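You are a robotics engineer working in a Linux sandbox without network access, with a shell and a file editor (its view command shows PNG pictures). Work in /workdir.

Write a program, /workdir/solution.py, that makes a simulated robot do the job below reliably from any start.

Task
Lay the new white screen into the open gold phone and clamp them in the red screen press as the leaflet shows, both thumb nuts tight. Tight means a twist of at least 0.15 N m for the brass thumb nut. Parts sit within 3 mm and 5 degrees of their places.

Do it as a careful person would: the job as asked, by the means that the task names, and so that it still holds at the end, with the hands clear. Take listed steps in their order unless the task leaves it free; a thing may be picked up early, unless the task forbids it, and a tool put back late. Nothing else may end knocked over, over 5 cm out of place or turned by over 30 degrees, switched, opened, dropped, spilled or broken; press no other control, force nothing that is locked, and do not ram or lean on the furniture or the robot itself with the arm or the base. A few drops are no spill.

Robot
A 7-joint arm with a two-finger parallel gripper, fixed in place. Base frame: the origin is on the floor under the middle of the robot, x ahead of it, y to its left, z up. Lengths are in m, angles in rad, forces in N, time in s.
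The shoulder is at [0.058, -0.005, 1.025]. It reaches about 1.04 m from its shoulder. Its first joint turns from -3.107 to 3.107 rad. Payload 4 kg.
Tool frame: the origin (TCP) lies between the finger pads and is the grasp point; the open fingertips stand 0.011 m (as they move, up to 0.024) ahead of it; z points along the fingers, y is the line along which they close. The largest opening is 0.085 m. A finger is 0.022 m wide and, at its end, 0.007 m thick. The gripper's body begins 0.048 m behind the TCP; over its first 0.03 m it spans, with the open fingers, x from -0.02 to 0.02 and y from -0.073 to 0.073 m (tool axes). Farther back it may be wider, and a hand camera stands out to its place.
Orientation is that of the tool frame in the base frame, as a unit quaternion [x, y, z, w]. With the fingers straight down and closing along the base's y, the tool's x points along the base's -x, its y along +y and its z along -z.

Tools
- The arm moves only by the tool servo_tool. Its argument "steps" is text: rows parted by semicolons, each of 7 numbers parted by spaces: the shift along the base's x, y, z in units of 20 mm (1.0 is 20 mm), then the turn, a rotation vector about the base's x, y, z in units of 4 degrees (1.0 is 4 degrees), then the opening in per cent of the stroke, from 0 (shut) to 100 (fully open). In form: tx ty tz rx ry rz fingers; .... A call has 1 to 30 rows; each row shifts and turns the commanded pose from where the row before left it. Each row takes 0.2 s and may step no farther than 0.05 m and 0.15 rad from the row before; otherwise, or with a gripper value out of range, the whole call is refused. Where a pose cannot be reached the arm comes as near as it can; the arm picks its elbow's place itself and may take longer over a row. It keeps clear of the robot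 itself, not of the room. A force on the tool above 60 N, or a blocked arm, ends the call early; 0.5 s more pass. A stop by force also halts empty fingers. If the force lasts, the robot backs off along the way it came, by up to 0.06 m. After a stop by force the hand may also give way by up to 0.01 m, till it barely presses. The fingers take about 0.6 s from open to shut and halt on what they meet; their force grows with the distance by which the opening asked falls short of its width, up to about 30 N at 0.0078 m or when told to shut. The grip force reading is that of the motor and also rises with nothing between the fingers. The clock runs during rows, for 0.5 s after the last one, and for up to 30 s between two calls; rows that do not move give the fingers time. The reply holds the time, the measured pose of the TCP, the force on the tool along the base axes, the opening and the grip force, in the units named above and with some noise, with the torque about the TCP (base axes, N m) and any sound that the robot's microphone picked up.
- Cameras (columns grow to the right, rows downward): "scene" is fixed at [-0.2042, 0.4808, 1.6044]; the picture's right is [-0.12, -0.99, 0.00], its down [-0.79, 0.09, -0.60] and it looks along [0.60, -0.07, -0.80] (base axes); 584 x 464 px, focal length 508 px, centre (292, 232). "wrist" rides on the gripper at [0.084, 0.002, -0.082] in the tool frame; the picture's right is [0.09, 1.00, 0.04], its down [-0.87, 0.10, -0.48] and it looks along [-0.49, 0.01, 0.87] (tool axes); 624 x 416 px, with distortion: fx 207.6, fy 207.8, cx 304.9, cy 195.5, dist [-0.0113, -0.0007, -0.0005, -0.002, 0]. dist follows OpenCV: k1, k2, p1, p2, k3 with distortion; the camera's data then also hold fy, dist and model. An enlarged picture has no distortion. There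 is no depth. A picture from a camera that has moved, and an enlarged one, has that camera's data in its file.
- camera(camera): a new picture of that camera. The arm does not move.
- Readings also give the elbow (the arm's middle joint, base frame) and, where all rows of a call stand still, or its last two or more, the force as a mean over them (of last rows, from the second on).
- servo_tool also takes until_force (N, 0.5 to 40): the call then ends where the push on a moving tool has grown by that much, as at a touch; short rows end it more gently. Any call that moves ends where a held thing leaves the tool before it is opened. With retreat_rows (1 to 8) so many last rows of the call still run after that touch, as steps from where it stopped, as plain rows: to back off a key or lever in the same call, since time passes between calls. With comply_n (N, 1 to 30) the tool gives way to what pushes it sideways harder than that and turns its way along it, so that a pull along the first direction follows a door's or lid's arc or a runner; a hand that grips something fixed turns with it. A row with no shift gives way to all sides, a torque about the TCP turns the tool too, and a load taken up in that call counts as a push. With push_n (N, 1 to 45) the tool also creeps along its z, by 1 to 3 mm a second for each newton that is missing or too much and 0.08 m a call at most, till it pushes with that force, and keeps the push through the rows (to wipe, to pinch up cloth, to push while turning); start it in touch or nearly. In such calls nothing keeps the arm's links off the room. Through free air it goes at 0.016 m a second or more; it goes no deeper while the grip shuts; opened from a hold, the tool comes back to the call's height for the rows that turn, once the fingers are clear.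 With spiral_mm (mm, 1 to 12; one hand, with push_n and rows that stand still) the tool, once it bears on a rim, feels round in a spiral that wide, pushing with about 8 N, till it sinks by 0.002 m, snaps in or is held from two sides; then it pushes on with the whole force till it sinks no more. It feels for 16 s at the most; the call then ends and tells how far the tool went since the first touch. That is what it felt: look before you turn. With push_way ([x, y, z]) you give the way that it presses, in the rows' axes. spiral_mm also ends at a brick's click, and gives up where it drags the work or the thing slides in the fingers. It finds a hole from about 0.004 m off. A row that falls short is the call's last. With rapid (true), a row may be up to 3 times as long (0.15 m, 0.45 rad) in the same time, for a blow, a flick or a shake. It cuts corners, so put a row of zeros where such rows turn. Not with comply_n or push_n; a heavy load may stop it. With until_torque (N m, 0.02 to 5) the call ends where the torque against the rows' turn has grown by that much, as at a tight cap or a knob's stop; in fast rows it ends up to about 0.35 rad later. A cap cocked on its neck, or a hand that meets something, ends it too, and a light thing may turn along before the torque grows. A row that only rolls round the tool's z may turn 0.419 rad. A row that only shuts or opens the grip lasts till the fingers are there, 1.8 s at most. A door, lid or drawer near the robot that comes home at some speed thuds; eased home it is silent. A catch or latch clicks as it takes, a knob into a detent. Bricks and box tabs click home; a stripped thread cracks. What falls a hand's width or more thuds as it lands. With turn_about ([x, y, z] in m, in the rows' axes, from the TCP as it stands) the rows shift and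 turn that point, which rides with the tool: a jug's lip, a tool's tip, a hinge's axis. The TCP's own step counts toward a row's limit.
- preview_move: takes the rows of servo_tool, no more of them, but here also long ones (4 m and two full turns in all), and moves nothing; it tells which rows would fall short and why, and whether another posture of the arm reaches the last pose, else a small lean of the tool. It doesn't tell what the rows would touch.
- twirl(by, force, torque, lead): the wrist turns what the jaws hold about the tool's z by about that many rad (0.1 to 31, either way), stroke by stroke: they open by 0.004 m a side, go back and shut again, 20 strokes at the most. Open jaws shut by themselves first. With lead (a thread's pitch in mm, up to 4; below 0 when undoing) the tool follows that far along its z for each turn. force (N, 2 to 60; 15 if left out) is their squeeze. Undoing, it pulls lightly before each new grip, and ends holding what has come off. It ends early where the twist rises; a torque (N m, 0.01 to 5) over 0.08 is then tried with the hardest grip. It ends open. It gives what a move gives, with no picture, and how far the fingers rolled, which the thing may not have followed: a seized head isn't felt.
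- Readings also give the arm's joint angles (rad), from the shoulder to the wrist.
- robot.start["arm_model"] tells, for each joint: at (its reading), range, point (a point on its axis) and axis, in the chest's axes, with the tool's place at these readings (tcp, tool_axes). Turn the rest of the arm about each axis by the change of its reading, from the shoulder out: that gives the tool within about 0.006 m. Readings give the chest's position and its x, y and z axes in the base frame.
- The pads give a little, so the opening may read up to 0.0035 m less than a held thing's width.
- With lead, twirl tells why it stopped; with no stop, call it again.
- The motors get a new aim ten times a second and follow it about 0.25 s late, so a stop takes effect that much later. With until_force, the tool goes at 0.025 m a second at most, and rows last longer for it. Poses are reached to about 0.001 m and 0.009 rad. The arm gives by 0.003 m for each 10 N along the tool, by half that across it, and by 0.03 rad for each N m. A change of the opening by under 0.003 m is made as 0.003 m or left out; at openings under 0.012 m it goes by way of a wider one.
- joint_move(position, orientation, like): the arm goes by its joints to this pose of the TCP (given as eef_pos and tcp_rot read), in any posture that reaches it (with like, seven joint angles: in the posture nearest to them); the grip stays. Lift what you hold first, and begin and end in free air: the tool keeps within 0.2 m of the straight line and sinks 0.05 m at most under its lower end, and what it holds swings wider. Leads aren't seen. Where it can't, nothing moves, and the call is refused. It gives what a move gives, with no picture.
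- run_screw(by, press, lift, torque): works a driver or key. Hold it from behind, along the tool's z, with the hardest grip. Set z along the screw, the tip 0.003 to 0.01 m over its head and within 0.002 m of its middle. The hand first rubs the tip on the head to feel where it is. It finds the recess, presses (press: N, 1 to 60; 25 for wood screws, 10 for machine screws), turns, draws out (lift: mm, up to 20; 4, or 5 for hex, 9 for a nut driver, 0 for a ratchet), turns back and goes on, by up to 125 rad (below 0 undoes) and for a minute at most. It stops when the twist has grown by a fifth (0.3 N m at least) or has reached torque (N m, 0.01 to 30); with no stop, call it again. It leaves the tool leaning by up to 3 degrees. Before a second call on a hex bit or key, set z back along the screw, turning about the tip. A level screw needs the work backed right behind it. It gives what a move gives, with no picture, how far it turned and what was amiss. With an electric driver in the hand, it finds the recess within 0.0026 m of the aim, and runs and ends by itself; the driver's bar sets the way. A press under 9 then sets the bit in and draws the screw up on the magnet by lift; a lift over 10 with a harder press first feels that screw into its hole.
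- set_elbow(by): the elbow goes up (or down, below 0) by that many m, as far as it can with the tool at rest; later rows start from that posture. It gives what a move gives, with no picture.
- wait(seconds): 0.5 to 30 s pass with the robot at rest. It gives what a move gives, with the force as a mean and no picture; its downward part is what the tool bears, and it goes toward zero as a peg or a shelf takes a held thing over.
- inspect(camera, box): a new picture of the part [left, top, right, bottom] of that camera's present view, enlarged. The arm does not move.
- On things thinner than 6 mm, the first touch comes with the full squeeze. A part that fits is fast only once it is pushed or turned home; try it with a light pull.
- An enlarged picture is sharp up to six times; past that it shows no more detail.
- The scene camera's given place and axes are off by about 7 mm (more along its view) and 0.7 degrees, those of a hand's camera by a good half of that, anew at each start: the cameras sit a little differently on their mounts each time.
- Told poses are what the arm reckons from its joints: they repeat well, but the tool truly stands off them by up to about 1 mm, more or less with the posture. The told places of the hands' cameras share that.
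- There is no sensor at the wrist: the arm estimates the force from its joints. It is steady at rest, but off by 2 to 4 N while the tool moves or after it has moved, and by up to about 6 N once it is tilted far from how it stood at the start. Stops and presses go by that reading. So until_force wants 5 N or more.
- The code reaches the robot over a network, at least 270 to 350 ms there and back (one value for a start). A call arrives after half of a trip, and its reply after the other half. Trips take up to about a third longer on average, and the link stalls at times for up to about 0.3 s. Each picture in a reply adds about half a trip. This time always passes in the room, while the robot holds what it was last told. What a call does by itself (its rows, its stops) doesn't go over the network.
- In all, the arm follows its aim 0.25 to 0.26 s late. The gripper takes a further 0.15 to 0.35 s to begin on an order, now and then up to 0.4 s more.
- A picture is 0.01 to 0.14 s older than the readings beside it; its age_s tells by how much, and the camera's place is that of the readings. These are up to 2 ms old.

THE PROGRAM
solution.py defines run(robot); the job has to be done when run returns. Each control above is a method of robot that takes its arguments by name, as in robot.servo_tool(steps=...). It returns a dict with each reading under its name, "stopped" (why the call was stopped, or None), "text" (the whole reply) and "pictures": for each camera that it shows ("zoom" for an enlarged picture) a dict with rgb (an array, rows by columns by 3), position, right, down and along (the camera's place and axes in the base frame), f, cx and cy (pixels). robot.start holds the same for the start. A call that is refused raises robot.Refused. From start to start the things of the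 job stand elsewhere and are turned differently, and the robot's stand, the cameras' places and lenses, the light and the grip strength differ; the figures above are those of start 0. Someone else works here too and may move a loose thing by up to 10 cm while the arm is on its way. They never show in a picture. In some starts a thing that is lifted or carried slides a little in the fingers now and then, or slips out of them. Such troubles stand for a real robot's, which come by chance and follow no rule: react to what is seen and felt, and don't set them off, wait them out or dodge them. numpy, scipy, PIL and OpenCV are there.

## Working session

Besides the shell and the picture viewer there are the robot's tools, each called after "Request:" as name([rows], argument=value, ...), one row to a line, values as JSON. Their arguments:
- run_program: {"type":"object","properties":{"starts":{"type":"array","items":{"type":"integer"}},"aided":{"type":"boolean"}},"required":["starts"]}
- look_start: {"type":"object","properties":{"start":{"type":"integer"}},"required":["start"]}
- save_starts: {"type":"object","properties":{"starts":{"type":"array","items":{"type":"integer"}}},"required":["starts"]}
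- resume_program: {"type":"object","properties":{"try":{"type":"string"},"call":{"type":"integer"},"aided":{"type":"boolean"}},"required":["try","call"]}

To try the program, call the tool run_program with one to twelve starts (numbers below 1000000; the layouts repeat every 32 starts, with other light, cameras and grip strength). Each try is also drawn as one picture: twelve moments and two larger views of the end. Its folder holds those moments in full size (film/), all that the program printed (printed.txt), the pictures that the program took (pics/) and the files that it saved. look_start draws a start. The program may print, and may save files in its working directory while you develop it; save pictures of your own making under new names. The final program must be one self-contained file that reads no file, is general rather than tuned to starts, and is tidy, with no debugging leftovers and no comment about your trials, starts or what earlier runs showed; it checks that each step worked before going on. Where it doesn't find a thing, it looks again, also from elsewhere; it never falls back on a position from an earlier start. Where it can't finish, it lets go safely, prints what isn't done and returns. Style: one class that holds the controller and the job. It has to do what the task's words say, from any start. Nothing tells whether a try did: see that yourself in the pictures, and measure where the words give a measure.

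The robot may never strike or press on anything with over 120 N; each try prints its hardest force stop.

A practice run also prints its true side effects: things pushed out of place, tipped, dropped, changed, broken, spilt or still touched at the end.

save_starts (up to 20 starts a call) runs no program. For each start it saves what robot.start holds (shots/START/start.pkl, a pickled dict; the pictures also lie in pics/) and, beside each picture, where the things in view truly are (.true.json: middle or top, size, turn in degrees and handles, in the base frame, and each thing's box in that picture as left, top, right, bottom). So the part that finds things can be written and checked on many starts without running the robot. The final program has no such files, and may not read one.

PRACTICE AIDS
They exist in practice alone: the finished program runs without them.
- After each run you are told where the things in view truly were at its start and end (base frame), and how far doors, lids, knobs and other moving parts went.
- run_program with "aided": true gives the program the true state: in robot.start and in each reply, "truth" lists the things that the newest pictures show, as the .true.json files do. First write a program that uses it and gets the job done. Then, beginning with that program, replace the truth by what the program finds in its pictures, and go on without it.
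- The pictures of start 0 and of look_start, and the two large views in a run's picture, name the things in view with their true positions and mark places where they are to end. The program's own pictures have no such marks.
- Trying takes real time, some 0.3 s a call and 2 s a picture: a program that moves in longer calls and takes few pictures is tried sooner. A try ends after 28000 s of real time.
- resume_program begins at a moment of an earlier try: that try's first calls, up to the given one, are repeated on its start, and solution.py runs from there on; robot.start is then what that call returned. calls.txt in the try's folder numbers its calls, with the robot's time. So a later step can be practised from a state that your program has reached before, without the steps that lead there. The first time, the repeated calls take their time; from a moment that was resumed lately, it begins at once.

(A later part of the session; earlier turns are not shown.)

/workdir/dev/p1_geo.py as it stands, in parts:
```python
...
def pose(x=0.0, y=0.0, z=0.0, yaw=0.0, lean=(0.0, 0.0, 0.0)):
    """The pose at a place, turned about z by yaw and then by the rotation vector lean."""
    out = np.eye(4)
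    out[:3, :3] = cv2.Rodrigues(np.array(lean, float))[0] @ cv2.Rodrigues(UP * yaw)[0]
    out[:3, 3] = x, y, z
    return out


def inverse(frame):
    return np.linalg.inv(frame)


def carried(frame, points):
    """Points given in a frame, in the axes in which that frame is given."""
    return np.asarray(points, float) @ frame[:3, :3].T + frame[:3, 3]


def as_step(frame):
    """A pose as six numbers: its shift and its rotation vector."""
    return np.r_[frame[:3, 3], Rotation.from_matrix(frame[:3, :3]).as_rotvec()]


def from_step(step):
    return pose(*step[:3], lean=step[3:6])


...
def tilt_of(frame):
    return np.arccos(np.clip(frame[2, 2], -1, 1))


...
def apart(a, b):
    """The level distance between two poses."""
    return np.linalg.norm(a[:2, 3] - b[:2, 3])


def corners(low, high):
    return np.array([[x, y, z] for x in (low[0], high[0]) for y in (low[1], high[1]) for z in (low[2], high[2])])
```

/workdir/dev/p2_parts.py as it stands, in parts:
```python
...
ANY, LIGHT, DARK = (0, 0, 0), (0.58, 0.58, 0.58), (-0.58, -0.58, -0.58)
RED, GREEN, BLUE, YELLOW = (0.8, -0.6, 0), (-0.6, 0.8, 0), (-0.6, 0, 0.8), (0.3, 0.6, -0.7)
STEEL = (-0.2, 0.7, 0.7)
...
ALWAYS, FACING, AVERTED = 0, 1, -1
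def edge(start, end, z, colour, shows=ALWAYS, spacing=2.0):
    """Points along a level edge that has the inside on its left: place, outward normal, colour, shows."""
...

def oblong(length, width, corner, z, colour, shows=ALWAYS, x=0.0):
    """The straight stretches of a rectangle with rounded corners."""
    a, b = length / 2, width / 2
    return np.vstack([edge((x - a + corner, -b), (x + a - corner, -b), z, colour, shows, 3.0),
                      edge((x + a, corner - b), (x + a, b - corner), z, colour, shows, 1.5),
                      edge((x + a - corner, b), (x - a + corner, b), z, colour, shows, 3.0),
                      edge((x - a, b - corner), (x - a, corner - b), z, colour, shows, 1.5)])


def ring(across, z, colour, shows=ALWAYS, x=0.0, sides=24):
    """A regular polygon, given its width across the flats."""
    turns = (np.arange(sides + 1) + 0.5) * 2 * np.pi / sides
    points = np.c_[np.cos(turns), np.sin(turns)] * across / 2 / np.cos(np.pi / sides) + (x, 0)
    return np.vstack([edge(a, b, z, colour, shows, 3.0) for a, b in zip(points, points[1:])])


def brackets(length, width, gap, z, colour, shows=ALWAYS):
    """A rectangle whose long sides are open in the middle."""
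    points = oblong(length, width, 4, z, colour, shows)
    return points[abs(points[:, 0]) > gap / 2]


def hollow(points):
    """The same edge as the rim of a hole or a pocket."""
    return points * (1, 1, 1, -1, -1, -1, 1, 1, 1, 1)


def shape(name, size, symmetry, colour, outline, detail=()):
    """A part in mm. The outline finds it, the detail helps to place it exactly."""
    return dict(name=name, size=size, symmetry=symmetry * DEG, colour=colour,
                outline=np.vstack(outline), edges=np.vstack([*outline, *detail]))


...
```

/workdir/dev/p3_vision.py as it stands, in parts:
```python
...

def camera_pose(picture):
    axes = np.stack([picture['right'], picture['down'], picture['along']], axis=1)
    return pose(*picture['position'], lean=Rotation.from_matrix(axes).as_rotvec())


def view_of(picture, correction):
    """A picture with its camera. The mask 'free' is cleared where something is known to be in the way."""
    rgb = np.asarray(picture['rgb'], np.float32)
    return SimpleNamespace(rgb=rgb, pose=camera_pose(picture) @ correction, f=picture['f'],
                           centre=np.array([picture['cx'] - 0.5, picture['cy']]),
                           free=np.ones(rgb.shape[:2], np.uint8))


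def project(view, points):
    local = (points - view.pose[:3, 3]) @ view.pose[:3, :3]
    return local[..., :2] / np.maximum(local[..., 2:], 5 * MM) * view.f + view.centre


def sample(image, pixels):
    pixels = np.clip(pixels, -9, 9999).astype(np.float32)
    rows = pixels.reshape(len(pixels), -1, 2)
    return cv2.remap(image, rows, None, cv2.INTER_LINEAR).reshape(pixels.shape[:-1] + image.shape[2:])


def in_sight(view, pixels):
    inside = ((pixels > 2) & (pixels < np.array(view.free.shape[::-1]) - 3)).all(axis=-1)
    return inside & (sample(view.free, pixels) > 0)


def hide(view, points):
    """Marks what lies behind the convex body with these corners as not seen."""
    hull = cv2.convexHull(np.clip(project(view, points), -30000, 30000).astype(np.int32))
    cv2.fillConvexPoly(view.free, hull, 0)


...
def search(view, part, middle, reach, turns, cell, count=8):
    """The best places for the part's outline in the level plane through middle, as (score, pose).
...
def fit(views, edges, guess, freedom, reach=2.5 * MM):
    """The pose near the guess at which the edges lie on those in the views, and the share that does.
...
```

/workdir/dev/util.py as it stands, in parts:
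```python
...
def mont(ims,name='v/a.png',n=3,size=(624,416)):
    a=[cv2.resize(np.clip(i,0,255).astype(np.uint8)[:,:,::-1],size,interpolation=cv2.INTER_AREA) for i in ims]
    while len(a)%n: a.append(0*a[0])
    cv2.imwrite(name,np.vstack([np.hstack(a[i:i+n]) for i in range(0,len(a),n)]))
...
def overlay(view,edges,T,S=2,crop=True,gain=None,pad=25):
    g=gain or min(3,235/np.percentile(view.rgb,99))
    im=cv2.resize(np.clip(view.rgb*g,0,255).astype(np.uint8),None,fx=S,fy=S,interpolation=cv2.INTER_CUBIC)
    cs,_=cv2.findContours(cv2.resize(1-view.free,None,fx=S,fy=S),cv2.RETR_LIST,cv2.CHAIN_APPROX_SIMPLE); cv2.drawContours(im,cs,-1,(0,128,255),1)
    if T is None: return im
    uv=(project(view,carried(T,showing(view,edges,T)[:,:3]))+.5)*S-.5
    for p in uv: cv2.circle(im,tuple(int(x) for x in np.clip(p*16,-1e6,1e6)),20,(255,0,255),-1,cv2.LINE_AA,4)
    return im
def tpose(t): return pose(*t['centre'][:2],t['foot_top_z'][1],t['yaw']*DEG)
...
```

```bash
cd /workdir && python3 - <<'E'
s=open('dev/p2_parts.py').read()
a=s.index('def shape(')
s=s[:a]+'''def shape(name, size, depth, symmetry, colour, outline, detail=()):
    """A part in mm. The outline finds it, the detail helps to place it, and it is gripped down to depth."""
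    return dict(name=name, size=size, depth=depth, symmetry=symmetry * DEG, colour=colour,
                outline=np.vstack(outline), edges=np.vstack([*outline, *detail]))


STUD_X, STUD_TOP = 86.3, 64.0
SHAPES = dict(
    press=shape('screen press', (200, 94.6, 14), 0, 180, 'red',
                [oblong(200, 94.6, 3, -0.3, RED, AVERTED), oblong(200, 94.6, 3, -9.5, RED, FACING)],
                [brackets(144.55, 69.8, 100, 3.8, STEEL), hollow(brackets(138, 63.5, 100, 2.3, STEEL, FACING)),
                 hollow(brackets(140.3, 65.4, 100, 3.7, STEEL, AVERTED)),
                 ring(6.3, STUD_TOP, LIGHT, x=-STUD_X), ring(6.3, STUD_TOP, LIGHT, x=STUD_X)]),
    mould=shape('silicone mould', (136.8, 62.2, 10.2), 8.7, 180, 'green',
                [brackets(129.4, 62.2, 52, 0, GREEN, AVERTED), rails(40, 62.1, -4, GREEN, AVERTED),
                 oblong(136.8, 62.2, 4, -7, GREEN, FACING)]),
    phone=shape('gold phone', (124.4, 57.2, 7.4), 5.7, 360, 'framed',
                [rails(108, 57.2, -0.3, ANY), oblong(64.7, 41.7, 2, -0.8, DARK, x=-9.15),
                 oblong(29.2, 45.9, 4, -0.8, DARK, x=42.1), oblong(10.3, 42, 3, -0.8, DARK, x=-50)]),
    screen=shape('new screen', (120.8, 53.6, 2.7), 1.9, 180, 'framed',
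                 [oblong(120.8, 53.6, 7, 0, LIGHT), oblong(100.6, 49.2, 1, 0, DARK)]),
    pad=shape('foam pad', (124.5, 57, 8.3), 6.3, 180, 'blue',
              [oblong(124.5, 57, 7, -0.7, BLUE, AVERTED), oblong(124.5, 57, 7, -8.3, BLUE, FACING)]),
    plate=shape('pressure plate', (128.7, 59, 6.3), 4.8, 180, 'silver', [oblong(128.7, 59, 6, -0.6, ANY)]),
    bar=shape('cross bar', (199.6, 25.2, 8.4), 6.9, 180, 'yellow',
              [oblong(199.6, 25.2, 2, 0, YELLOW), ring(9.7, 0, DARK, x=-STUD_X), ring(9.7, 0, DARK, x=STUD_X)]),
    washer=shape('washer', (23.1, 23.1, 5.2), 4.0, 15, 'white', [ring(23.1, 0, LIGHT, sides=36), ring(9.5, 0, DARK)]),
    nut=shape('thumb nut', (28.4, 28.4, 14.7), 7.5, 30, 'brass', [ring(28.4, 0, ANY, sides=12), ring(9, 0, DARK)]),
)


def scaled(kind, scale):
    """The part of this kind in metres, for a kit of the given scale."""
    part = SimpleNamespace(kind=kind, round=kind in ('washer', 'nut'), **SHAPES[kind])
    unit = np.r_[[scale * MM] * 3, np.ones(7)]
    part.size, part.depth = np.array(part.size) * scale * MM, part.depth * scale * MM
    part.outline, part.edges = part.outline * unit, part.edges * unit
    return part


def bounds(size, margin=0.0):
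    """The corners of a part of this size."""
    return corners(-size * (0.5, 0.5, 1) - margin, size * (0.5, 0.5, 0) + margin)


def gap_to(frame, size, points):
    """How far the points lie outside a box, which is given like a part. Below zero they lie inside."""
    beyond = abs(carried(inverse(frame), points) + UP * size[2] / 2) - np.asarray(size) / 2
    return np.linalg.norm(np.maximum(beyond, 0), axis=-1) + np.minimum(beyond.max(axis=-1), 0)


def alike(part, frame):
    """The poses in which the part lies just as it does in this one."""
    return [frame @ pose(yaw=turn) for turn in np.arange(0, 2 * np.pi - 1e-6, part.symmetry)]


def deviation(part, frame, wanted):
    """How far and by what angle a part is from a wanted pose."""
    angle = min(np.linalg.norm(as_step(inverse(wanted) @ twin)[3:]) for twin in alike(part, frame))
    return np.linalg.norm((frame - wanted)[:3, 3]), tilt_of(inverse(wanted) @ frame) if part.round else angle


# ------------------------------------------------------------------------------- shape of the gripper

WIDEST = 0.0858


def fingertip(opening):
    """How far the fingertips stand ahead of the TCP at this opening."""
    return np.sqrt(0.0565 ** 2 - (opening / 2 - 0.006) ** 2) - 0.0321


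def gripper(opening, margin=0.0):
    """The fingers, their linkage and the gripper's body as convex bodies in the tool's frame."""
    tip, inner = fingertip(opening) + margin, opening / 2 - margin
    outer, side = opening / 2 + 0.007 + margin, 0.011 + margin
    finger = corners((-side, inner, tip - 0.036), (side, outer, tip))
    knuckle = corners((-side - 0.003, inner, tip - 0.05), (side + 0.003, outer + 0.008, tip - 0.034))
    knuckle[[2, 6], 1] += 0.018
    linkage = corners((-side - 0.009, 0, -0.08), (side + 0.009, outer + 0.026, tip - 0.05))
    linkage[[2, 6], 1], linkage[[1, 5], 1] = 0.073, inner
    body = corners((-0.038, -0.045, -0.2), (0.038, 0.045, -0.075))
    return [body] + [piece * (1, way, 1) for piece in (finger, knuckle, linkage) for way in (-1, 1)]


def filled(body, count=5):
    """A grid of points through a body that is given by its eight corners."""
    ends = np.linspace((1, 0), (0, 1), count)
    return np.einsum('ai,bj,ck,ijkn->abcn', ends, ends, ends, body.reshape(2, 2, 2, 3)).reshape(-1, 3)


'''
s=s.replace('''def oblong(length''','''def rails(length, width, z, colour, shows=ALWAYS, x=0.0):
    """The long sides of a rectangle."""
    a, b = length / 2, width / 2
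    return np.vstack([edge((x - a, -b), (x + a, -b), z, colour, shows, 3.0),
                      edge((x + a, b), (x - a, b), z, colour, shows, 3.0)])


def oblong(length''')
s=s.replace('''    return np.vstack([edge((x - a + corner, -b), (x + a - corner, -b), z, colour, shows, 3.0),
                      edge((x + a, corner - b), (x + a, b - corner), z, colour, shows, 1.5),
                      edge((x + a - corner, b), (x - a + corner, b), z, colour, shows, 3.0),
''','''    return np.vstack([rails(length - 2 * corner, width, z, colour, shows, x),
                      edge((x + a, corner - b), (x + a, b - corner), z, colour, shows, 1.5),
''')
open('dev/p2_parts.py','w').write(s)
s=open('dev/p3_vision.py').read()
s+='''def looks_like(view, part, frame):
    """Whether the face in this pose has the part's colours."""
    length, width = part.size[:2]
    if part.round:
        rim = inner = ring(0.7 * width / MM, 0, ANY)[:, :3] * MM
    else:
        rim, inner = (rails(0.7 * length / MM, share * width / MM, 0, ANY)[:, :3] * MM for share in (0.96, 0.5))
    pixels = project(view, carried(frame, np.stack([rim, inner])))
    seen = in_sight(view, pixels).all(axis=0)
    if seen.mean() < 0.3:
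        return False
    rim, inner = sample(view.rgb, pixels)[:, seen] + 1
    red, green, blue = inner.T
    even, grey = inner.sum(axis=1) > 0.7 * rim.sum(axis=1), inner.min(axis=1) > 0.66 * inner.max(axis=1)
    tests = dict(red=red > 1.6 * np.maximum(green, blue), green=(green > 1.25 * red) & (green > 1.05 * blue),
                 blue=(blue > 1.35 * red) & (blue > 1.05 * green), yellow=(red > 1.5 * blue) & (green > 1.3 * blue),
                 brass=(red > 1.2 * blue) & (green > 1.15 * blue), framed=~even, silver=even & grey, white=grey)
    return tests[part.colour].mean() > 0.6


def attitudes(part):
    """The ways in which a part may lie. A nut also rests on the rims of its wheel and its hub."""
    step = 15 * DEG if part.round else 0.004 / part.size[0]
    turns = [pose(yaw=yaw) for yaw in np.arange(0, part.symmetry, step)]
    if part.kind == 'nut':
        turns += [pose(yaw=yaw * DEG) @ pose(lean=(tilt * DEG, 0, 0)) for tilt in (22, 42) for yaw in range(0, 360, 20)]
    return turns


'''
open('dev/p3_vision.py','w').write(s)
E
cat > dev/t4.py <<'E'
import sys,json,collections,time; sys.path.insert(0,'dev')
from util import *
N=collections.defaultdict(list); ims=[]; PR={}
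for s in range(32):
    T=json.load(open(f'shots/{s}/pics/000_scene.true.json'))['things']
    st=pickle.load(open(f'shots/{s}/start.pkl','rb')); t0=time.time()
    v=view_of(st['pictures']['scene'],np.eye(4))
    found=[]
    for k in (.88,.95,1.02):
        part=scaled('press',k)
        found+=[(sc,F,k) for sc,F in search(v,part,pose(.45,0,.78),(.45,.75),[pose(yaw=a*DEG) for a in range(0,180,4)],.004,30) if looks_like(v,part,F)]
    found.sort(key=lambda f:-f[0]); print(s,[(round(float(f[0]),2),f[2],*f[1][:2,3].round(2).tolist()) for f in found[:5]],round(time.time()-t0,1))
    F=found[0][1]; ims.append(overlay(v,part.outline,F,S=1))
    if F[:2,1]@F[:2,3]<0: F=F@pose(yaw=np.pi)
    PR[s]=F
    for t in T:
        if 'size' in t: N[t['name']].append([*carried(inverse(F),t['centre']),*t['size']])
    N['tcp'].append([*carried(inverse(F),st['eef_pos']),0,0,0])
    tool=pose(*st['eef_pos'],lean=Rotation.from_quat(st['tcp_rot']).as_rotvec())
    N['cam'].append([*(inverse(tool)@camera_pose(st['pictures']['wrist']))[:3,3],0,0,0])
for n,a in N.items():
    a=np.array(a)*1e3; print(n,len(a),a.min(0).round(),a.max(0).round())
mont(ims,n=8,size=(240,190)); pickle.dump(PR,open('dev/press.pkl','wb'))
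E
python3 dev/t4.py
```

```text
0 [(0.88, 0.95, 0.42, 0.46), (0.84, 1.02, 0.42, 0.46), (0.82, 0.95, 0.41, 0.48), (0.81, 0.88, 0.41, 0.47), (0.75, 1.02, 0.4, 0.48)] 0.4
1 [(0.85, 0.88, 0.45, 0.48), (0.79, 1.02, 0.44, 0.48), (0.78, 1.02, 0.46, 0.47), (0.78, 0.95, 0.47, 0.48), (0.76, 0.95, 0.45, 0.48)] 0.5
2 [(0.89, 1.02, 0.41, 0.4), (0.83, 0.95, 0.41, 0.4), (0.83, 1.02, 0.43, 0.38), (0.79, 0.88, 0.42, 0.39), (0.78, 0.95, 0.43, 0.38)] 0.5
3 [(0.91, 0.95, 0.56, 0.36), (0.83, 1.02, 0.56, 0.36), (0.83, 0.95, 0.55, 0.38), (0.82, 0.88, 0.55, 0.37), (0.74, 1.02, 0.55, 0.38)] 0.5
4 [(0.86, 0.88, 0.49, 0.35), (0.79, 0.95, 0.49, 0.35), (0.78, 1.02, 0.48, 0.36), (0.74, 0.95, 0.48, 0.36), (0.72, 1.02, 0.51, 0.33)] 0.5
5 [(0.81, 0.95, 0.4, 0.42), (0.81, 1.02, 0.4, 0.42), (0.79, 0.95, 0.39, 0.43), (0.77, 0.88, 0.39, 0.42), (0.74, 1.02, 0.39, 0.44)] 0.5
6 [(0.83, 0.95, 0.57, 0.3), (0.83, 1.02, 0.57, 0.31), (0.81, 1.02, 0.58, 0.3), (0.8, 0.88, 0.58, 0.3), (0.74, 0.95, 0.59, 0.29)] 0.5
7 [(0.82, 0.88, 0.41, 0.42), (0.8, 0.95, 0.42, 0.41), (0.79, 1.02, 0.42, 0.41), (0.76, 1.02, 0.4, 0.43), (0.76, 0.95, 0.39, 0.44)] 0.4
8 [(0.83, 0.88, 0.47, 0.48), (0.78, 1.02, 0.46, 0.49), (0.76, 0.95, 0.47, 0.48), (0.71, 0.95, 0.45, 0.5), (0.68, 0.95, 0.48, 0.48)] 0.4
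9 [(0.88, 1.02, 0.39, 0.41), (0.85, 0.95, 0.4, 0.41), (0.81, 1.02, 0.38, 0.42), (0.78, 0.95, 0.38, 0.42), (0.78, 0.88, 0.39, 0.42)] 0.4
10 [(0.92, 0.95, 0.39, 0.41), (0.9, 0.88, 0.39, 0.41), (0.8, 1.02, 0.4, 0.4), (0.77, 0.88, 0.41, 0.4), (0.73, 1.02, 0.38, 0.42)] 0.4
11 [(0.9, 0.95, 0.49, 0.48), (0.87, 1.02, 0.48, 0.48), (0.82, 1.02, 0.49, 0.47), (0.82, 0.88, 0.48, 0.48), (0.79, 0.95, 0.47, 0.49)] 0.4
12 [(0.84, 1.02, 0.42, 0.56), (0.76, 0.95, 0.43, 0.56), (0.73, 0.88, 0.43, 0.56), (0.69, 1.02, 0.4, 0.58), (0.68, 1.02, 0.44, 0.55)] 0.4
13 [(0.85, 0.88, 0.5, 0.36), (0.82, 0.95, 0.5, 0.36), (0.74, 1.02, 0.49, 0.38), (0.72, 1.02, 0.48, 0.36), (0.7, 0.88, 0.51, 0.34)] 0.4
14 [(0.91, 1.02, 0.66, 0.13), (0.84, 0.95, 0.67, 0.12), (0.77, 0.88, 0.66, 0.12), (0.76, 1.02, 0.67, 0.1), (0.74, 1.02, 0.66, 0.16)] 0.4
15 [(0.84, 0.95, 0.42, 0.48), (0.82, 0.88, 0.42, 0.48), (0.79, 1.02, 0.42, 0.47), (0.77, 0.88, 0.43, 0.46), (0.72, 1.02, 0.44, 0.46)] 0.5
16 [(0.88, 0.95, 0.31, 0.49), (0.87, 1.02, 0.32, 0.49), (0.81, 0.88, 0.32, 0.48), (0.76, 0.95, 0.33, 0.48), (0.75, 1.02, 0.33, 0.47)] 0.4
17 [(0.85, 1.02, 0.44, 0.51), (0.85, 0.95, 0.44, 0.51), (0.72, 0.95, 0.45, 0.5), (0.72, 0.88, 0.45, 0.51), (0.71, 0.95, 0.42, 0.53)] 0.4
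18 [(0.85, 0.88, 0.47, 0.44), (0.79, 1.02, 0.47, 0.43), (0.78, 0.95, 0.48, 0.43), (0.77, 1.02, 0.45, 0.44), (0.77, 0.95, 0.46, 0.44)] 0.4
19 [(0.84, 0.95, 0.43, 0.35), (0.83, 1.02, 0.43, 0.35), (0.79, 0.95, 0.42, 0.36), (0.78, 0.88, 0.43, 0.36), (0.76, 1.02, 0.44, 0.34)] 0.5
20 [(0.91, 0.95, 0.46, 0.42), (0.82, 1.02, 0.47, 0.42), (0.8, 0.88, 0.46, 0.42), (0.79, 0.88, 0.47, 0.41), (0.73, 1.02, 0.45, 0.43)] 0.4
21 [(0.85, 1.02, 0.46, 0.39), (0.85, 0.95, 0.45, 0.4), (0.83, 1.02, 0.45, 0.4), (0.81, 0.88, 0.44, 0.41), (0.77, 0.95, 0.44, 0.42)] 0.4
22 [(0.82, 0.88, 0.41, 0.41), (0.79, 0.95, 0.42, 0.4), (0.76, 1.02, 0.42, 0.4), (0.75, 1.02, 0.4, 0.41), (0.7, 0.95, 0.39, 0.42)] 0.5
23 [(0.85, 1.02, 0.44, 0.48), (0.84, 0.95, 0.43, 0.49), (0.81, 1.02, 0.42, 0.49), (0.79, 0.88, 0.43, 0.49), (0.73, 0.88, 0.41, 0.5)] 0.5
24 [(0.84, 0.95, 0.38, 0.45), (0.78, 1.02, 0.38, 0.44), (0.77, 0.88, 0.38, 0.45), (0.74, 1.02, 0.37, 0.46), (0.66, 0.88, 0.39, 0.44)] 0.5
25 [(0.83, 0.95, 0.43, 0.49), (0.82, 1.02, 0.43, 0.49), (0.72, 0.88, 0.43, 0.48), (0.71, 1.02, 0.44, 0.48), (0.7, 0.95, 0.44, 0.48)] 0.5
26 [(0.84, 0.88, 0.37, 0.39), (0.81, 1.02, 0.38, 0.38), (0.8, 1.02, 0.37, 0.4), (0.79, 0.95, 0.37, 0.4), (0.77, 0.88, 0.36, 0.41)] 0.5
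27 [(0.83, 0.95, 0.44, 0.37), (0.81, 1.02, 0.43, 0.37), (0.81, 0.88, 0.43, 0.37), (0.79, 0.95, 0.42, 0.38), (0.74, 1.02, 0.42, 0.38)] 0.5
28 [(0.88, 0.95, 0.51, 0.48), (0.87, 0.88, 0.51, 0.48), (0.83, 1.02, 0.51, 0.47), (0.77, 0.88, 0.52, 0.47), (0.75, 1.02, 0.49, 0.49)] 0.5
29 [(0.9, 0.95, 0.4, 0.53), (0.83, 1.02, 0.41, 0.52), (0.79, 0.88, 0.39, 0.54), (0.78, 0.95, 0.38, 0.54), (0.77, 1.02, 0.39, 0.54)] 0.5
30 [(0.84, 1.02, 0.49, 0.42), (0.8, 0.88, 0.49, 0.41), (0.77, 0.95, 0.49, 0.42), (0.77, 1.02, 0.47, 0.44), (0.75, 1.02, 0.5, 0.4)] 0.5
31 [(0.89, 0.95, 0.52, 0.3), (0.85, 0.88, 0.51, 0.31), (0.84, 1.02, 0.52, 0.3), (0.79, 1.02, 0.5, 0.32), (0.78, 0.95, 0.51, 0.32)] 0.5
green silicone mould 32 [-178.  -58.  -11.  121.   55.    9.] [-119.  -12.    8.  141.   64.   10.]
open gold phone 32 [-253.  -67.  -12.  110.   50.    7.] [255.   5.   6. 128.  58.   8.]
new white screen 32 [-353.  -59.  -14.  107.   47.    2.] [-287.   -6.    4.  124.   55.    3.]
blue foam pad 32 [-264.  -78.  -12.  110.   50.    7.] [271.  -3.   7. 128.  58.   9.]
silver pressure plate 32 [-267.  -51.  -13.  114.   52.    6.] [263. -10.   6. 132.  61.   6.]
yellow cross bar 32 [ -32. -111.  -12.  177.   22.    7.] [ 35. -67.   7. 206.  26.   9.]
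white washer 64 [270. -11. -13.  20.  20.   5.] [372.  39.   5.  24.  24.   5.]
brass thumb nut 64 [ -46. -157.  -20.   26.   26.   13.] [443. 118.   3.  30.  30.  15.]
water bottle cap 5 [384. 107. 139.  38.  37.  16.] [423. 237. 153.  38.  37.  16.]
water bottle 4 [384. 107.  63.  68.  68. 172.] [423. 237.  72.  68.  68. 172.]
tcp 32 [-322. -420.  218.    0.    0.    0.] [ 376. -104.  338.    0.    0.    0.]
cam 32 [ 74.  -5. -84.   0.   0.   0.] [ 85.   7. -74.   0.   0.   0.]
long black board 21 [-21. -53. -22. 723. 157.  12.] [ 30.  -9.  -4. 775. 169.  13.]
red screen press 20 [-21. -24.  14. 177.  84.  69.] [ 29.  20.  34. 204.  97.  79.]
leaflet 12 [-58. 135. 105. 420. 193. 265.] [ -6. 179. 121. 420. 193. 265.]
white phone 1 [-323.  116.  -11.   72.    7.  147.] [-323.  116.  -11.   72.    7.  147.]
```

View /workdir/v/a.png

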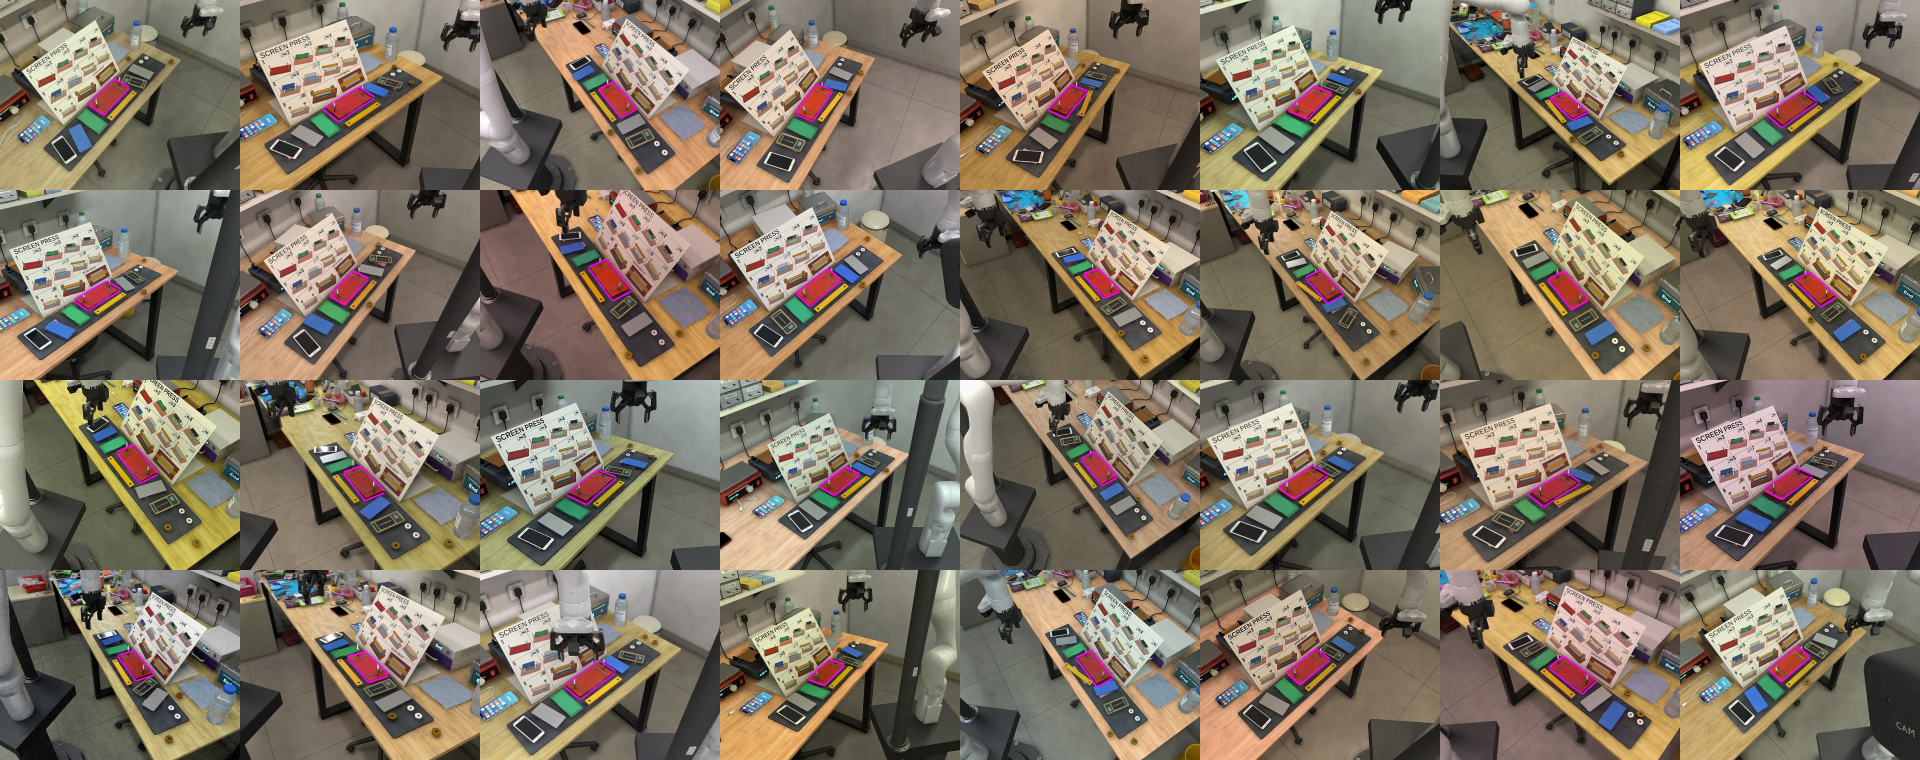

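```bash
cd /workdir && cat >> dev/p3_vision.py <<'E'
def spot(view, part, middle, reach, turns, count):
    """Where the view shows this part near middle, best first. Each sighting has a part, a pose and a share."""
    cell = 0.9 * MM if part.round else 1.6 * MM
    sightings = []
    for _, rough in search(view, part, middle, reach, turns, cell, count):
        if looks_like(view, part, rough):
            frame, share = fit([view], part.edges, rough, LOOSE, 2 * cell)
            if share > 0.55 and looks_like(view, part, frame):
                sightings.append(SimpleNamespace(part=part, pose=frame, share=share))
    return sorted(sightings, key=lambda sighting: -sighting.share)


E
sed -i 's|^def camera_pose(picture):|LOOSE = (0.02, 0.02, 0.02, 0.1, 0.1, 0.2)\n\n\ndef camera_pose(picture):|' dev/p3_vision.py
cat > dev/t5.py <<'E'
import sys,time; sys.path.insert(0,'dev')
from util import *
C=pickle.load(open('dev/cal.pkl','rb'))
for s in (4,9,24,13,5,16):
    L=pickle.load(open(f'runs/006_start{s}/log.pkl','rb')); x,z=C[s]; k=x[9]; P=pose(x[6],x[7],z,x[8]); T=L[-1]['start']['truth']
    for l,du in zip([l for l in L if l['tag']=='s'],(-.28,0,.22)):
        v=view_of(l['pic'],from_step(x[:6])); tool=np.eye(4); tool[:3,:3]=l['R']; tool[:3,3]=l['p']
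        for b in gripper(l['w'],1.5*MM)[1:]: hide(v,carried(tool,b))
        o=[]; t0=time.time()
        for kind in list(SHAPES)[1:]:
            part=scaled(kind,k); last=[]
            for g in spot(v,part,P@pose(du,-.02,-.009+part.size[2]),(.2,.16),attitudes(part),30):
                if any(apart(g.pose,q)<.003 for q in last): continue
                last.append(g.pose)
                t=min((t for t in T if 'size' in t),key=lambda t:apart(tpose(t),g.pose))
                ok=t['name'].endswith(kind) and apart(tpose(t),g.pose)<.008
                o.append(f"{'' if ok else 'X'}{kind} {g.share:.2f} d{apart(tpose(t),g.pose)*1e3:.0f} z{(g.pose[2,3]-tpose(t)[2,3])*1e3:.0f} t{tilt_of(g.pose)/DEG:.0f}")
        print(s,du,f'{time.time()-t0:.1f}s','; '.join(o))
E
python3 dev/t5.py
```

```text
4 -0.28 2.0s mould 0.99 d3 z-2 t2; mould 0.78 d7 z-7 t0; mould 0.61 d5 z-2 t1; Xmould 0.56 d17 z-5 t1; screen 1.00 d0 z1 t0; screen 0.73 d7 z-1 t1; screen 0.67 d7 z2 t1; plate 1.00 d1 z1 t1; plate 0.77 d7 z0 t1; Xplate 0.72 d20 z2 t1; Xplate 0.72 d16 z5 t4; plate 0.65 d6 z1 t1; Xplate 0.56 d21 z0 t1
4 0 2.0s mould 0.90 d3 z-0 t3; mould 0.87 d5 z-2 t3; mould 0.69 d5 z-7 t4; mould 0.65 d2 z3 t2; pad 1.00 d3 z-1 t6; pad 0.80 d1 z1 t0; Xpad 0.69 d22 z-13 t2; Xpad 0.62 d32 z-7 t8; Xplate 0.74 d139 z-51 t5; Xplate 0.71 d120 z-50 t4; Xplate 0.69 d125 z-51 t6; Xplate 0.56 d65 z-5 t4; bar 1.00 d1 z1 t1; Xbar 0.68 d15 z1 t0; Xbar 0.65 d16 z1 t0; Xbar 0.65 d35 z-1 t1; Xnut 0.63 d77 z4 t21; Xnut 0.58 d77 z3 t0
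4 0.22 2.2s phone 1.00 d2 z2 t0; Xphone 0.66 d18 z2 t1; Xphone 0.65 d30 z2 t2; phone 0.64 d8 z2 t1; Xphone 0.64 d9 z4 t4; pad 1.00 d1 z-0 t2; Xpad 0.71 d14 z-2 t2; Xplate 0.73 d7 z-9 t4; Xplate 0.70 d122 z-52 t5; Xplate 0.68 d73 z0 t2; Xplate 0.66 d138 z-51 t4; Xplate 0.65 d21 z-2 t1; Xplate 0.61 d7 z-9 t4; bar 1.00 d2 z2 t1; Xbar 0.70 d18 z3 t1; Xbar 0.62 d22 z3 t1; Xbar 0.61 d28 z3 t1; Xbar 0.59 d40 z2 t1; washer 1.00 d1 z1 t0; washer 1.00 d1 z1 t0; nut 0.65 d6 z10 t2; Xnut 0.60 d76 z6 t21
9 -0.28 2.4s mould 0.87 d5 z-4 t1; mould 0.75 d5 z-5 t0; mould 0.60 d5 z-3 t1; Xmould 0.57 d15 z-4 t1; screen 1.00 d1 z2 t1; screen 0.67 d6 z4 t1; Xscreen 0.60 d14 z3 t2; Xscreen 0.59 d15 z0 t2; pad 1.00 d1 z2 t1; pad 0.62 d5 z2 t1; Xpad 0.58 d28 z1 t4; Xplate 0.56 d25 z2 t3; Xnut 0.57 d77 z7 t21
9 0 2.3s mould 0.88 d4 z6 t0; mould 0.85 d6 z-3 t3; mould 0.85 d4 z-3 t4; mould 0.81 d4 z-4 t5; mould 0.81 d6 z-6 t2; mould 0.61 d6 z-3 t1; Xmould 0.61 d10 z6 t1; mould 0.57 d5 z-5 t1; plate 1.00 d0 z1 t1; plate 0.75 d4 z0 t1; Xplate 0.63 d14 z1 t1; Xplate 0.63 d9 z3 t0; plate 0.56 d7 z8 t5; Xplate 0.56 d26 z1 t1; bar 0.97 d1 z1 t4; Xbar 0.67 d18 z2 t3; Xbar 0.65 d18 z2 t3; Xbar 0.63 d29 z7 t1; Xbar 0.57 d35 z6 t2; Xbar 0.57 d36 z8 t0; nut 0.75 d3 z6 t1
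9 0.22 2.4s phone 0.99 d2 z-7 t5; Xphone 0.67 d20 z-8 t5; Xphone 0.63 d34 z-9 t5; plate 1.00 d1 z1 t1; Xplate 0.63 d9 z1 t1; plate 0.61 d5 z2 t0; Xplate 0.61 d23 z3 t1; plate 0.61 d6 z1 t1; Xplate 0.59 d54 z-6 t2; Xplate 0.59 d15 z4 t1; Xplate 0.59 d19 z5 t2; Xplate 0.56 d44 z-2 t4; Xbar 0.70 d20 z4 t2; Xbar 0.58 d31 z6 t1; washer 1.00 d2 z5 t1; washer 0.93 d2 z4 t0
24 -0.28 1.9s mould 0.87 d3 z-2 t3; mould 0.82 d1 z6 t4; mould 0.79 d5 z-3 t4; mould 0.62 d4 z-2 t0; screen 1.00 d1 z1 t0; screen 0.68 d7 z7 t5; Xscreen 0.61 d15 z2 t0; Xscreen 0.58 d13 z1 t1; Xscreen 0.56 d20 z1 t1; pad 1.00 d0 z0 t1; Xpad 0.58 d21 z0 t2; pad 0.55 d5 z0 t1; Xplate 0.66 d148 z2 t1
24 0 2.2s mould 0.89 d4 z6 t0; mould 0.87 d4 z-2 t3; mould 0.81 d5 z-3 t5; mould 0.63 d4 z-2 t1; phone 0.99 d2 z1 t0; Xphone 0.65 d31 z-0 t1; Xphone 0.64 d19 z-0 t1; Xphone 0.57 d12 z-2 t2; Xscreen 0.59 d14 z-10 t4; Xscreen 0.58 d8 z-13 t4; Xplate 0.76 d5 z-7 t4; Xplate 0.70 d70 z18 t2; Xplate 0.61 d10 z-6 t4; Xplate 0.56 d11 z-8 t4; bar 1.00 d0 z1 t3; bar 0.85 d5 z9 t2; Xbar 0.67 d16 z2 t3; Xbar 0.65 d17 z2 t3; Xbar 0.61 d25 z4 t1; Xbar 0.56 d32 z4 t1
24 0.22 2.2s phone 0.99 d1 z1 t1; Xphone 0.64 d19 z0 t1; Xphone 0.57 d31 z1 t1; plate 1.00 d1 z1 t0; Xplate 0.72 d14 z-4 t1; Xplate 0.66 d4 z-7 t8; Xplate 0.62 d51 z3 t1; Xplate 0.62 d9 z-8 t2; Xplate 0.61 d13 z2 t1; plate 0.60 d6 z2 t1; Xplate 0.56 d24 z2 t1; bar 1.00 d3 z5 t0; Xbar 0.78 d17 z2 t2; Xbar 0.65 d26 z3 t1; Xbar 0.56 d40 z4 t1; washer 1.00 d1 z2 t0; washer 1.00 d2 z3 t0; nut 0.69 d2 z4 t18
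13 -0.28 1.9s mould 0.86 d6 z-2 t2; mould 0.85 d2 z5 t4; mould 0.83 d4 z-5 t1; Xmould 0.55 d14 z-5 t2; Xphone 0.60 d7 z7 t1; screen 1.00 d0 z1 t0; screen 0.74 d7 z-1 t2; screen 0.66 d6 z3 t3; plate 1.00 d1 z0 t1; Xplate 0.70 d15 z1 t1; plate 0.70 d7 z2 t1; plate 0.69 d7 z-0 t2; Xplate 0.67 d20 z2 t0; plate 0.59 d4 z-1 t1; Xnut 0.62 d75 z3 t1
13 0 1.9s mould 0.89 d2 z-2 t4; mould 0.87 d7 z-9 t1; mould 0.79 d6 z-4 t5; mould 0.57 d4 z-11 t3; mould 0.55 d6 z-1 t3; pad 1.00 d3 z2 t6; Xpad 0.67 d15 z-5 t5; Xpad 0.56 d11 z-9 t2; Xpad 0.56 d9 z-10 t1; bar 1.00 d2 z1 t2; Xbar 0.69 d14 z2 t2; Xbar 0.66 d17 z3 t1; Xbar 0.60 d31 z2 t1; Xbar 0.60 d25 z1 t2; Xbar 0.58 d36 z1 t2; Xbar 0.57 d33 z-1 t3; Xbar 0.56 d40 z2 t1; Xnut 0.63 d73 z3 t21; Xnut 0.62 d75 z16 t20; Xnut 0.57 d93 z-252 t43
13 0.22 2.1s phone 1.00 d1 z2 t0; Xphone 0.67 d17 z2 t2; Xphone 0.62 d29 z2 t1; Xphone 0.55 d12 z2 t1; pad 1.00 d1 z-0 t4; Xpad 0.64 d18 z-7 t2; Xpad 0.56 d9 z-5 t0; Xplate 0.61 d21 z-5 t1; washer 1.00 d1 z3 t1; washer 1.00 d1 z2 t0; nut 0.60 d7 z8 t18; nut 0.60 d5 z8 t17
5 -0.28 2.4s mould 0.95 d4 z-3 t2; mould 0.85 d7 z-7 t1; mould 0.82 d2 z5 t4; mould 0.73 d5 z-7 t5; Xmould 0.61 d8 z5 t0; screen 1.00 d0 z2 t0; Xscreen 0.73 d12 z3 t1; Xscreen 0.64 d14 z4 t3; Xscreen 0.60 d25 z1 t1; plate 1.00 d0 z0 t0; Xplate 0.75 d11 z3 t4; Xplate 0.74 d18 z-1 t2; plate 0.71 d5 z-2 t3; Xplate 0.67 d12 z1 t0; plate 0.65 d7 z0 t1; Xplate 0.64 d24 z4 t1; Xbar 0.62 d87 z-1 t1
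5 0 2.6s mould 0.90 d4 z-1 t3; mould 0.89 d5 z-1 t3; mould 0.84 d7 z-6 t2; mould 0.81 d5 z-3 t5; mould 0.81 d1 z5 t4; mould 0.57 d6 z-2 t1; Xphone 0.68 d20 z5 t1; Xphone 0.55 d25 z-7 t4; Xscreen 0.69 d3 z-0 t1; Xscreen 0.67 d29 z-5 t1; Xscreen 0.62 d28 z-6 t3; Xscreen 0.59 d8 z-5 t4; Xscreen 0.58 d7 z-3 t3; Xscreen 0.58 d12 z-1 t2; Xscreen 0.56 d16 z-5 t3; Xplate 0.74 d7 z-2 t2; Xplate 0.74 d12 z8 t2; Xplate 0.64 d13 z1 t5; Xplate 0.61 d14 z-8 t3; bar 1.00 d0 z1 t1; bar 0.68 d6 z3 t2; Xbar 0.68 d12 z1 t1; Xbar 0.67 d32 z2 t1; Xbar 0.66 d18 z2 t1; Xbar 0.66 d18 z0 t1; Xbar 0.63 d31 z-3 t1; Xbar 0.60 d42 z-0 t0; Xbar 0.56 d87 z1 t1; Xnut 0.63 d11 z8 t22; Xnut 0.60 d87 z7 t22; Xnut 0.57 d86 z6 t0
5 0.22 2.6s phone 1.00 d2 z2 t1; Xphone 0.75 d20 z4 t1; phone 0.70 d4 z6 t3; Xphone 0.68 d10 z7 t4; Xphone 0.66 d14 z1 t3; Xphone 0.66 d26 z-1 t4; Xphone 0.58 d36 z-2 t5; Xphone 0.55 d32 z3 t0; Xscreen 0.69 d28 z-7 t3; Xscreen 0.68 d29 z-7 t2; Xscreen 0.65 d3 z-0 t5; Xscreen 0.63 d3 z-0 t7; Xscreen 0.61 d8 z-3 t3; Xscreen 0.59 d8 z-3 t5; Xscreen 0.58 d8 z-6 t1; Xscreen 0.57 d22 z-8 t2; Xscreen 0.56 d21 z-9 t2; pad 1.00 d1 z1 t0; pad 0.77 d4 z1 t3; Xpad 0.68 d24 z2 t2; Xplate 0.72 d14 z-6 t2; Xplate 0.70 d16 z-6 t4; Xplate 0.66 d9 z-6 t1; Xplate 0.65 d48 z-6 t1; Xbar 0.65 d22 z-1 t1; Xbar 0.64 d32 z1 t1; Xbar 0.58 d42 z1 t1; washer 1.00 d1 z1 t0; washer 1.00 d1 z2 t0; nut 0.87 d1 z-2 t20; nut 0.70 d3 z5 t20; Xnut 0.62 d10 z6 t42; nut 0.58 d3 z8 t18
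16 -0.28 2.1s mould 0.87 d3 z-2 t2; mould 0.83 d2 z4 t4; mould 0.81 d6 z-7 t0; mould 0.63 d5 z-3 t0; screen 1.00 d1 z1 t0; screen 0.77 d7 z-1 t2; Xscreen 0.60 d22 z0 t1; pad 1.00 d1 z0 t1; Xpad 0.70 d18 z-0 t2; Xpad 0.65 d23 z-0 t3; Xpad 0.55 d8 z-0 t0; Xnut 0.57 d83 z8 t17
16 0 2.2s mould 0.89 d2 z5 t0; mould 0.87 d4 z-2 t4; mould 0.85 d7 z-6 t2; mould 0.76 d5 z-7 t4; mould 0.62 d7 z-12 t2; mould 0.61 d5 z-2 t1; plate 1.00 d0 z0 t0; plate 0.76 d8 z-3 t2; Xplate 0.75 d136 z-3 t2; plate 0.72 d6 z-2 t1; Xplate 0.71 d129 z-61 t1; Xplate 0.71 d134 z-3 t2; Xplate 0.71 d24 z-1 t2; Xplate 0.71 d18 z2 t1; plate 0.69 d7 z-0 t2; Xplate 0.67 d23 z1 t0; bar 1.00 d1 z1 t1; bar 0.85 d4 z9 t3; Xbar 0.69 d16 z1 t1; Xbar 0.68 d17 z2 t1; Xbar 0.67 d9 z6 t2; Xbar 0.66 d25 z7 t2; Xbar 0.57 d28 z-3 t3; Xnut 0.63 d78 z14 t18; Xnut 0.62 d81 z-0 t22
16 0.22 2.3s phone 0.99 d1 z1 t0; Xphone 0.69 d31 z1 t2; Xphone 0.67 d18 z1 t1; Xphone 0.57 d14 z2 t1; phone 0.56 d7 z1 t1; Xscreen 0.57 d2 z-2 t6; plate 1.00 d0 z1 t0; Xplate 0.71 d12 z1 t0; plate 0.71 d7 z1 t1; Xplate 0.70 d136 z-60 t1; Xplate 0.69 d9 z0 t2; Xplate 0.69 d120 z-60 t1; plate 0.68 d6 z1 t1; Xplate 0.68 d15 z-4 t3; Xplate 0.67 d17 z-0 t1; Xplate 0.67 d23 z-0 t2; Xplate 0.64 d26 z0 t1; Xbar 0.65 d21 z1 t0; Xbar 0.62 d32 z2 t1; Xbar 0.55 d44 z0 t1; washer 1.00 d1 z2 t0; washer 1.00 d1 z1 t0; nut 0.70 d1 z0 t20; Xnut 0.65 d78 z16 t18
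```

```bash
cd /workdir && cat > /tmp/a.py <<'E'
import sys; sys.path.insert(0,'dev')
from util import *
C=pickle.load(open('dev/cal.pkl','rb')); ims=[]
for s in (4,9,24,13,5,16):
    L=pickle.load(open(f'runs/006_start{s}/log.pkl','rb')); x,z=C[s]
    for l0 in [l for l in L if l['tag'].endswith('nut')]:
        t=l0['t']; c=np.array(t['centre']); o=[]
        for l in [l for l in L if l['tag']=='s']+[l0]:
            v=view_of(l['pic'],from_step(x[:6])); p=project(v,c)
            if (p>20).all() and (p<[604,394]).all():
                r=int(.024*v.f/carried(inverse(v.pose),c)[2])
                im=cv2.getRectSubPix(v.rgb,(2*r,2*r),tuple(p)); o.append(cv2.resize(im*1.4,(240,240),interpolation=cv2.INTER_CUBIC))
        ims+=([0*o[0]]*3+o)[-3:]
mont(ims,n=6,size=(240,240))
E
python3 /tmp/a.py
```

```text
(no output)
```

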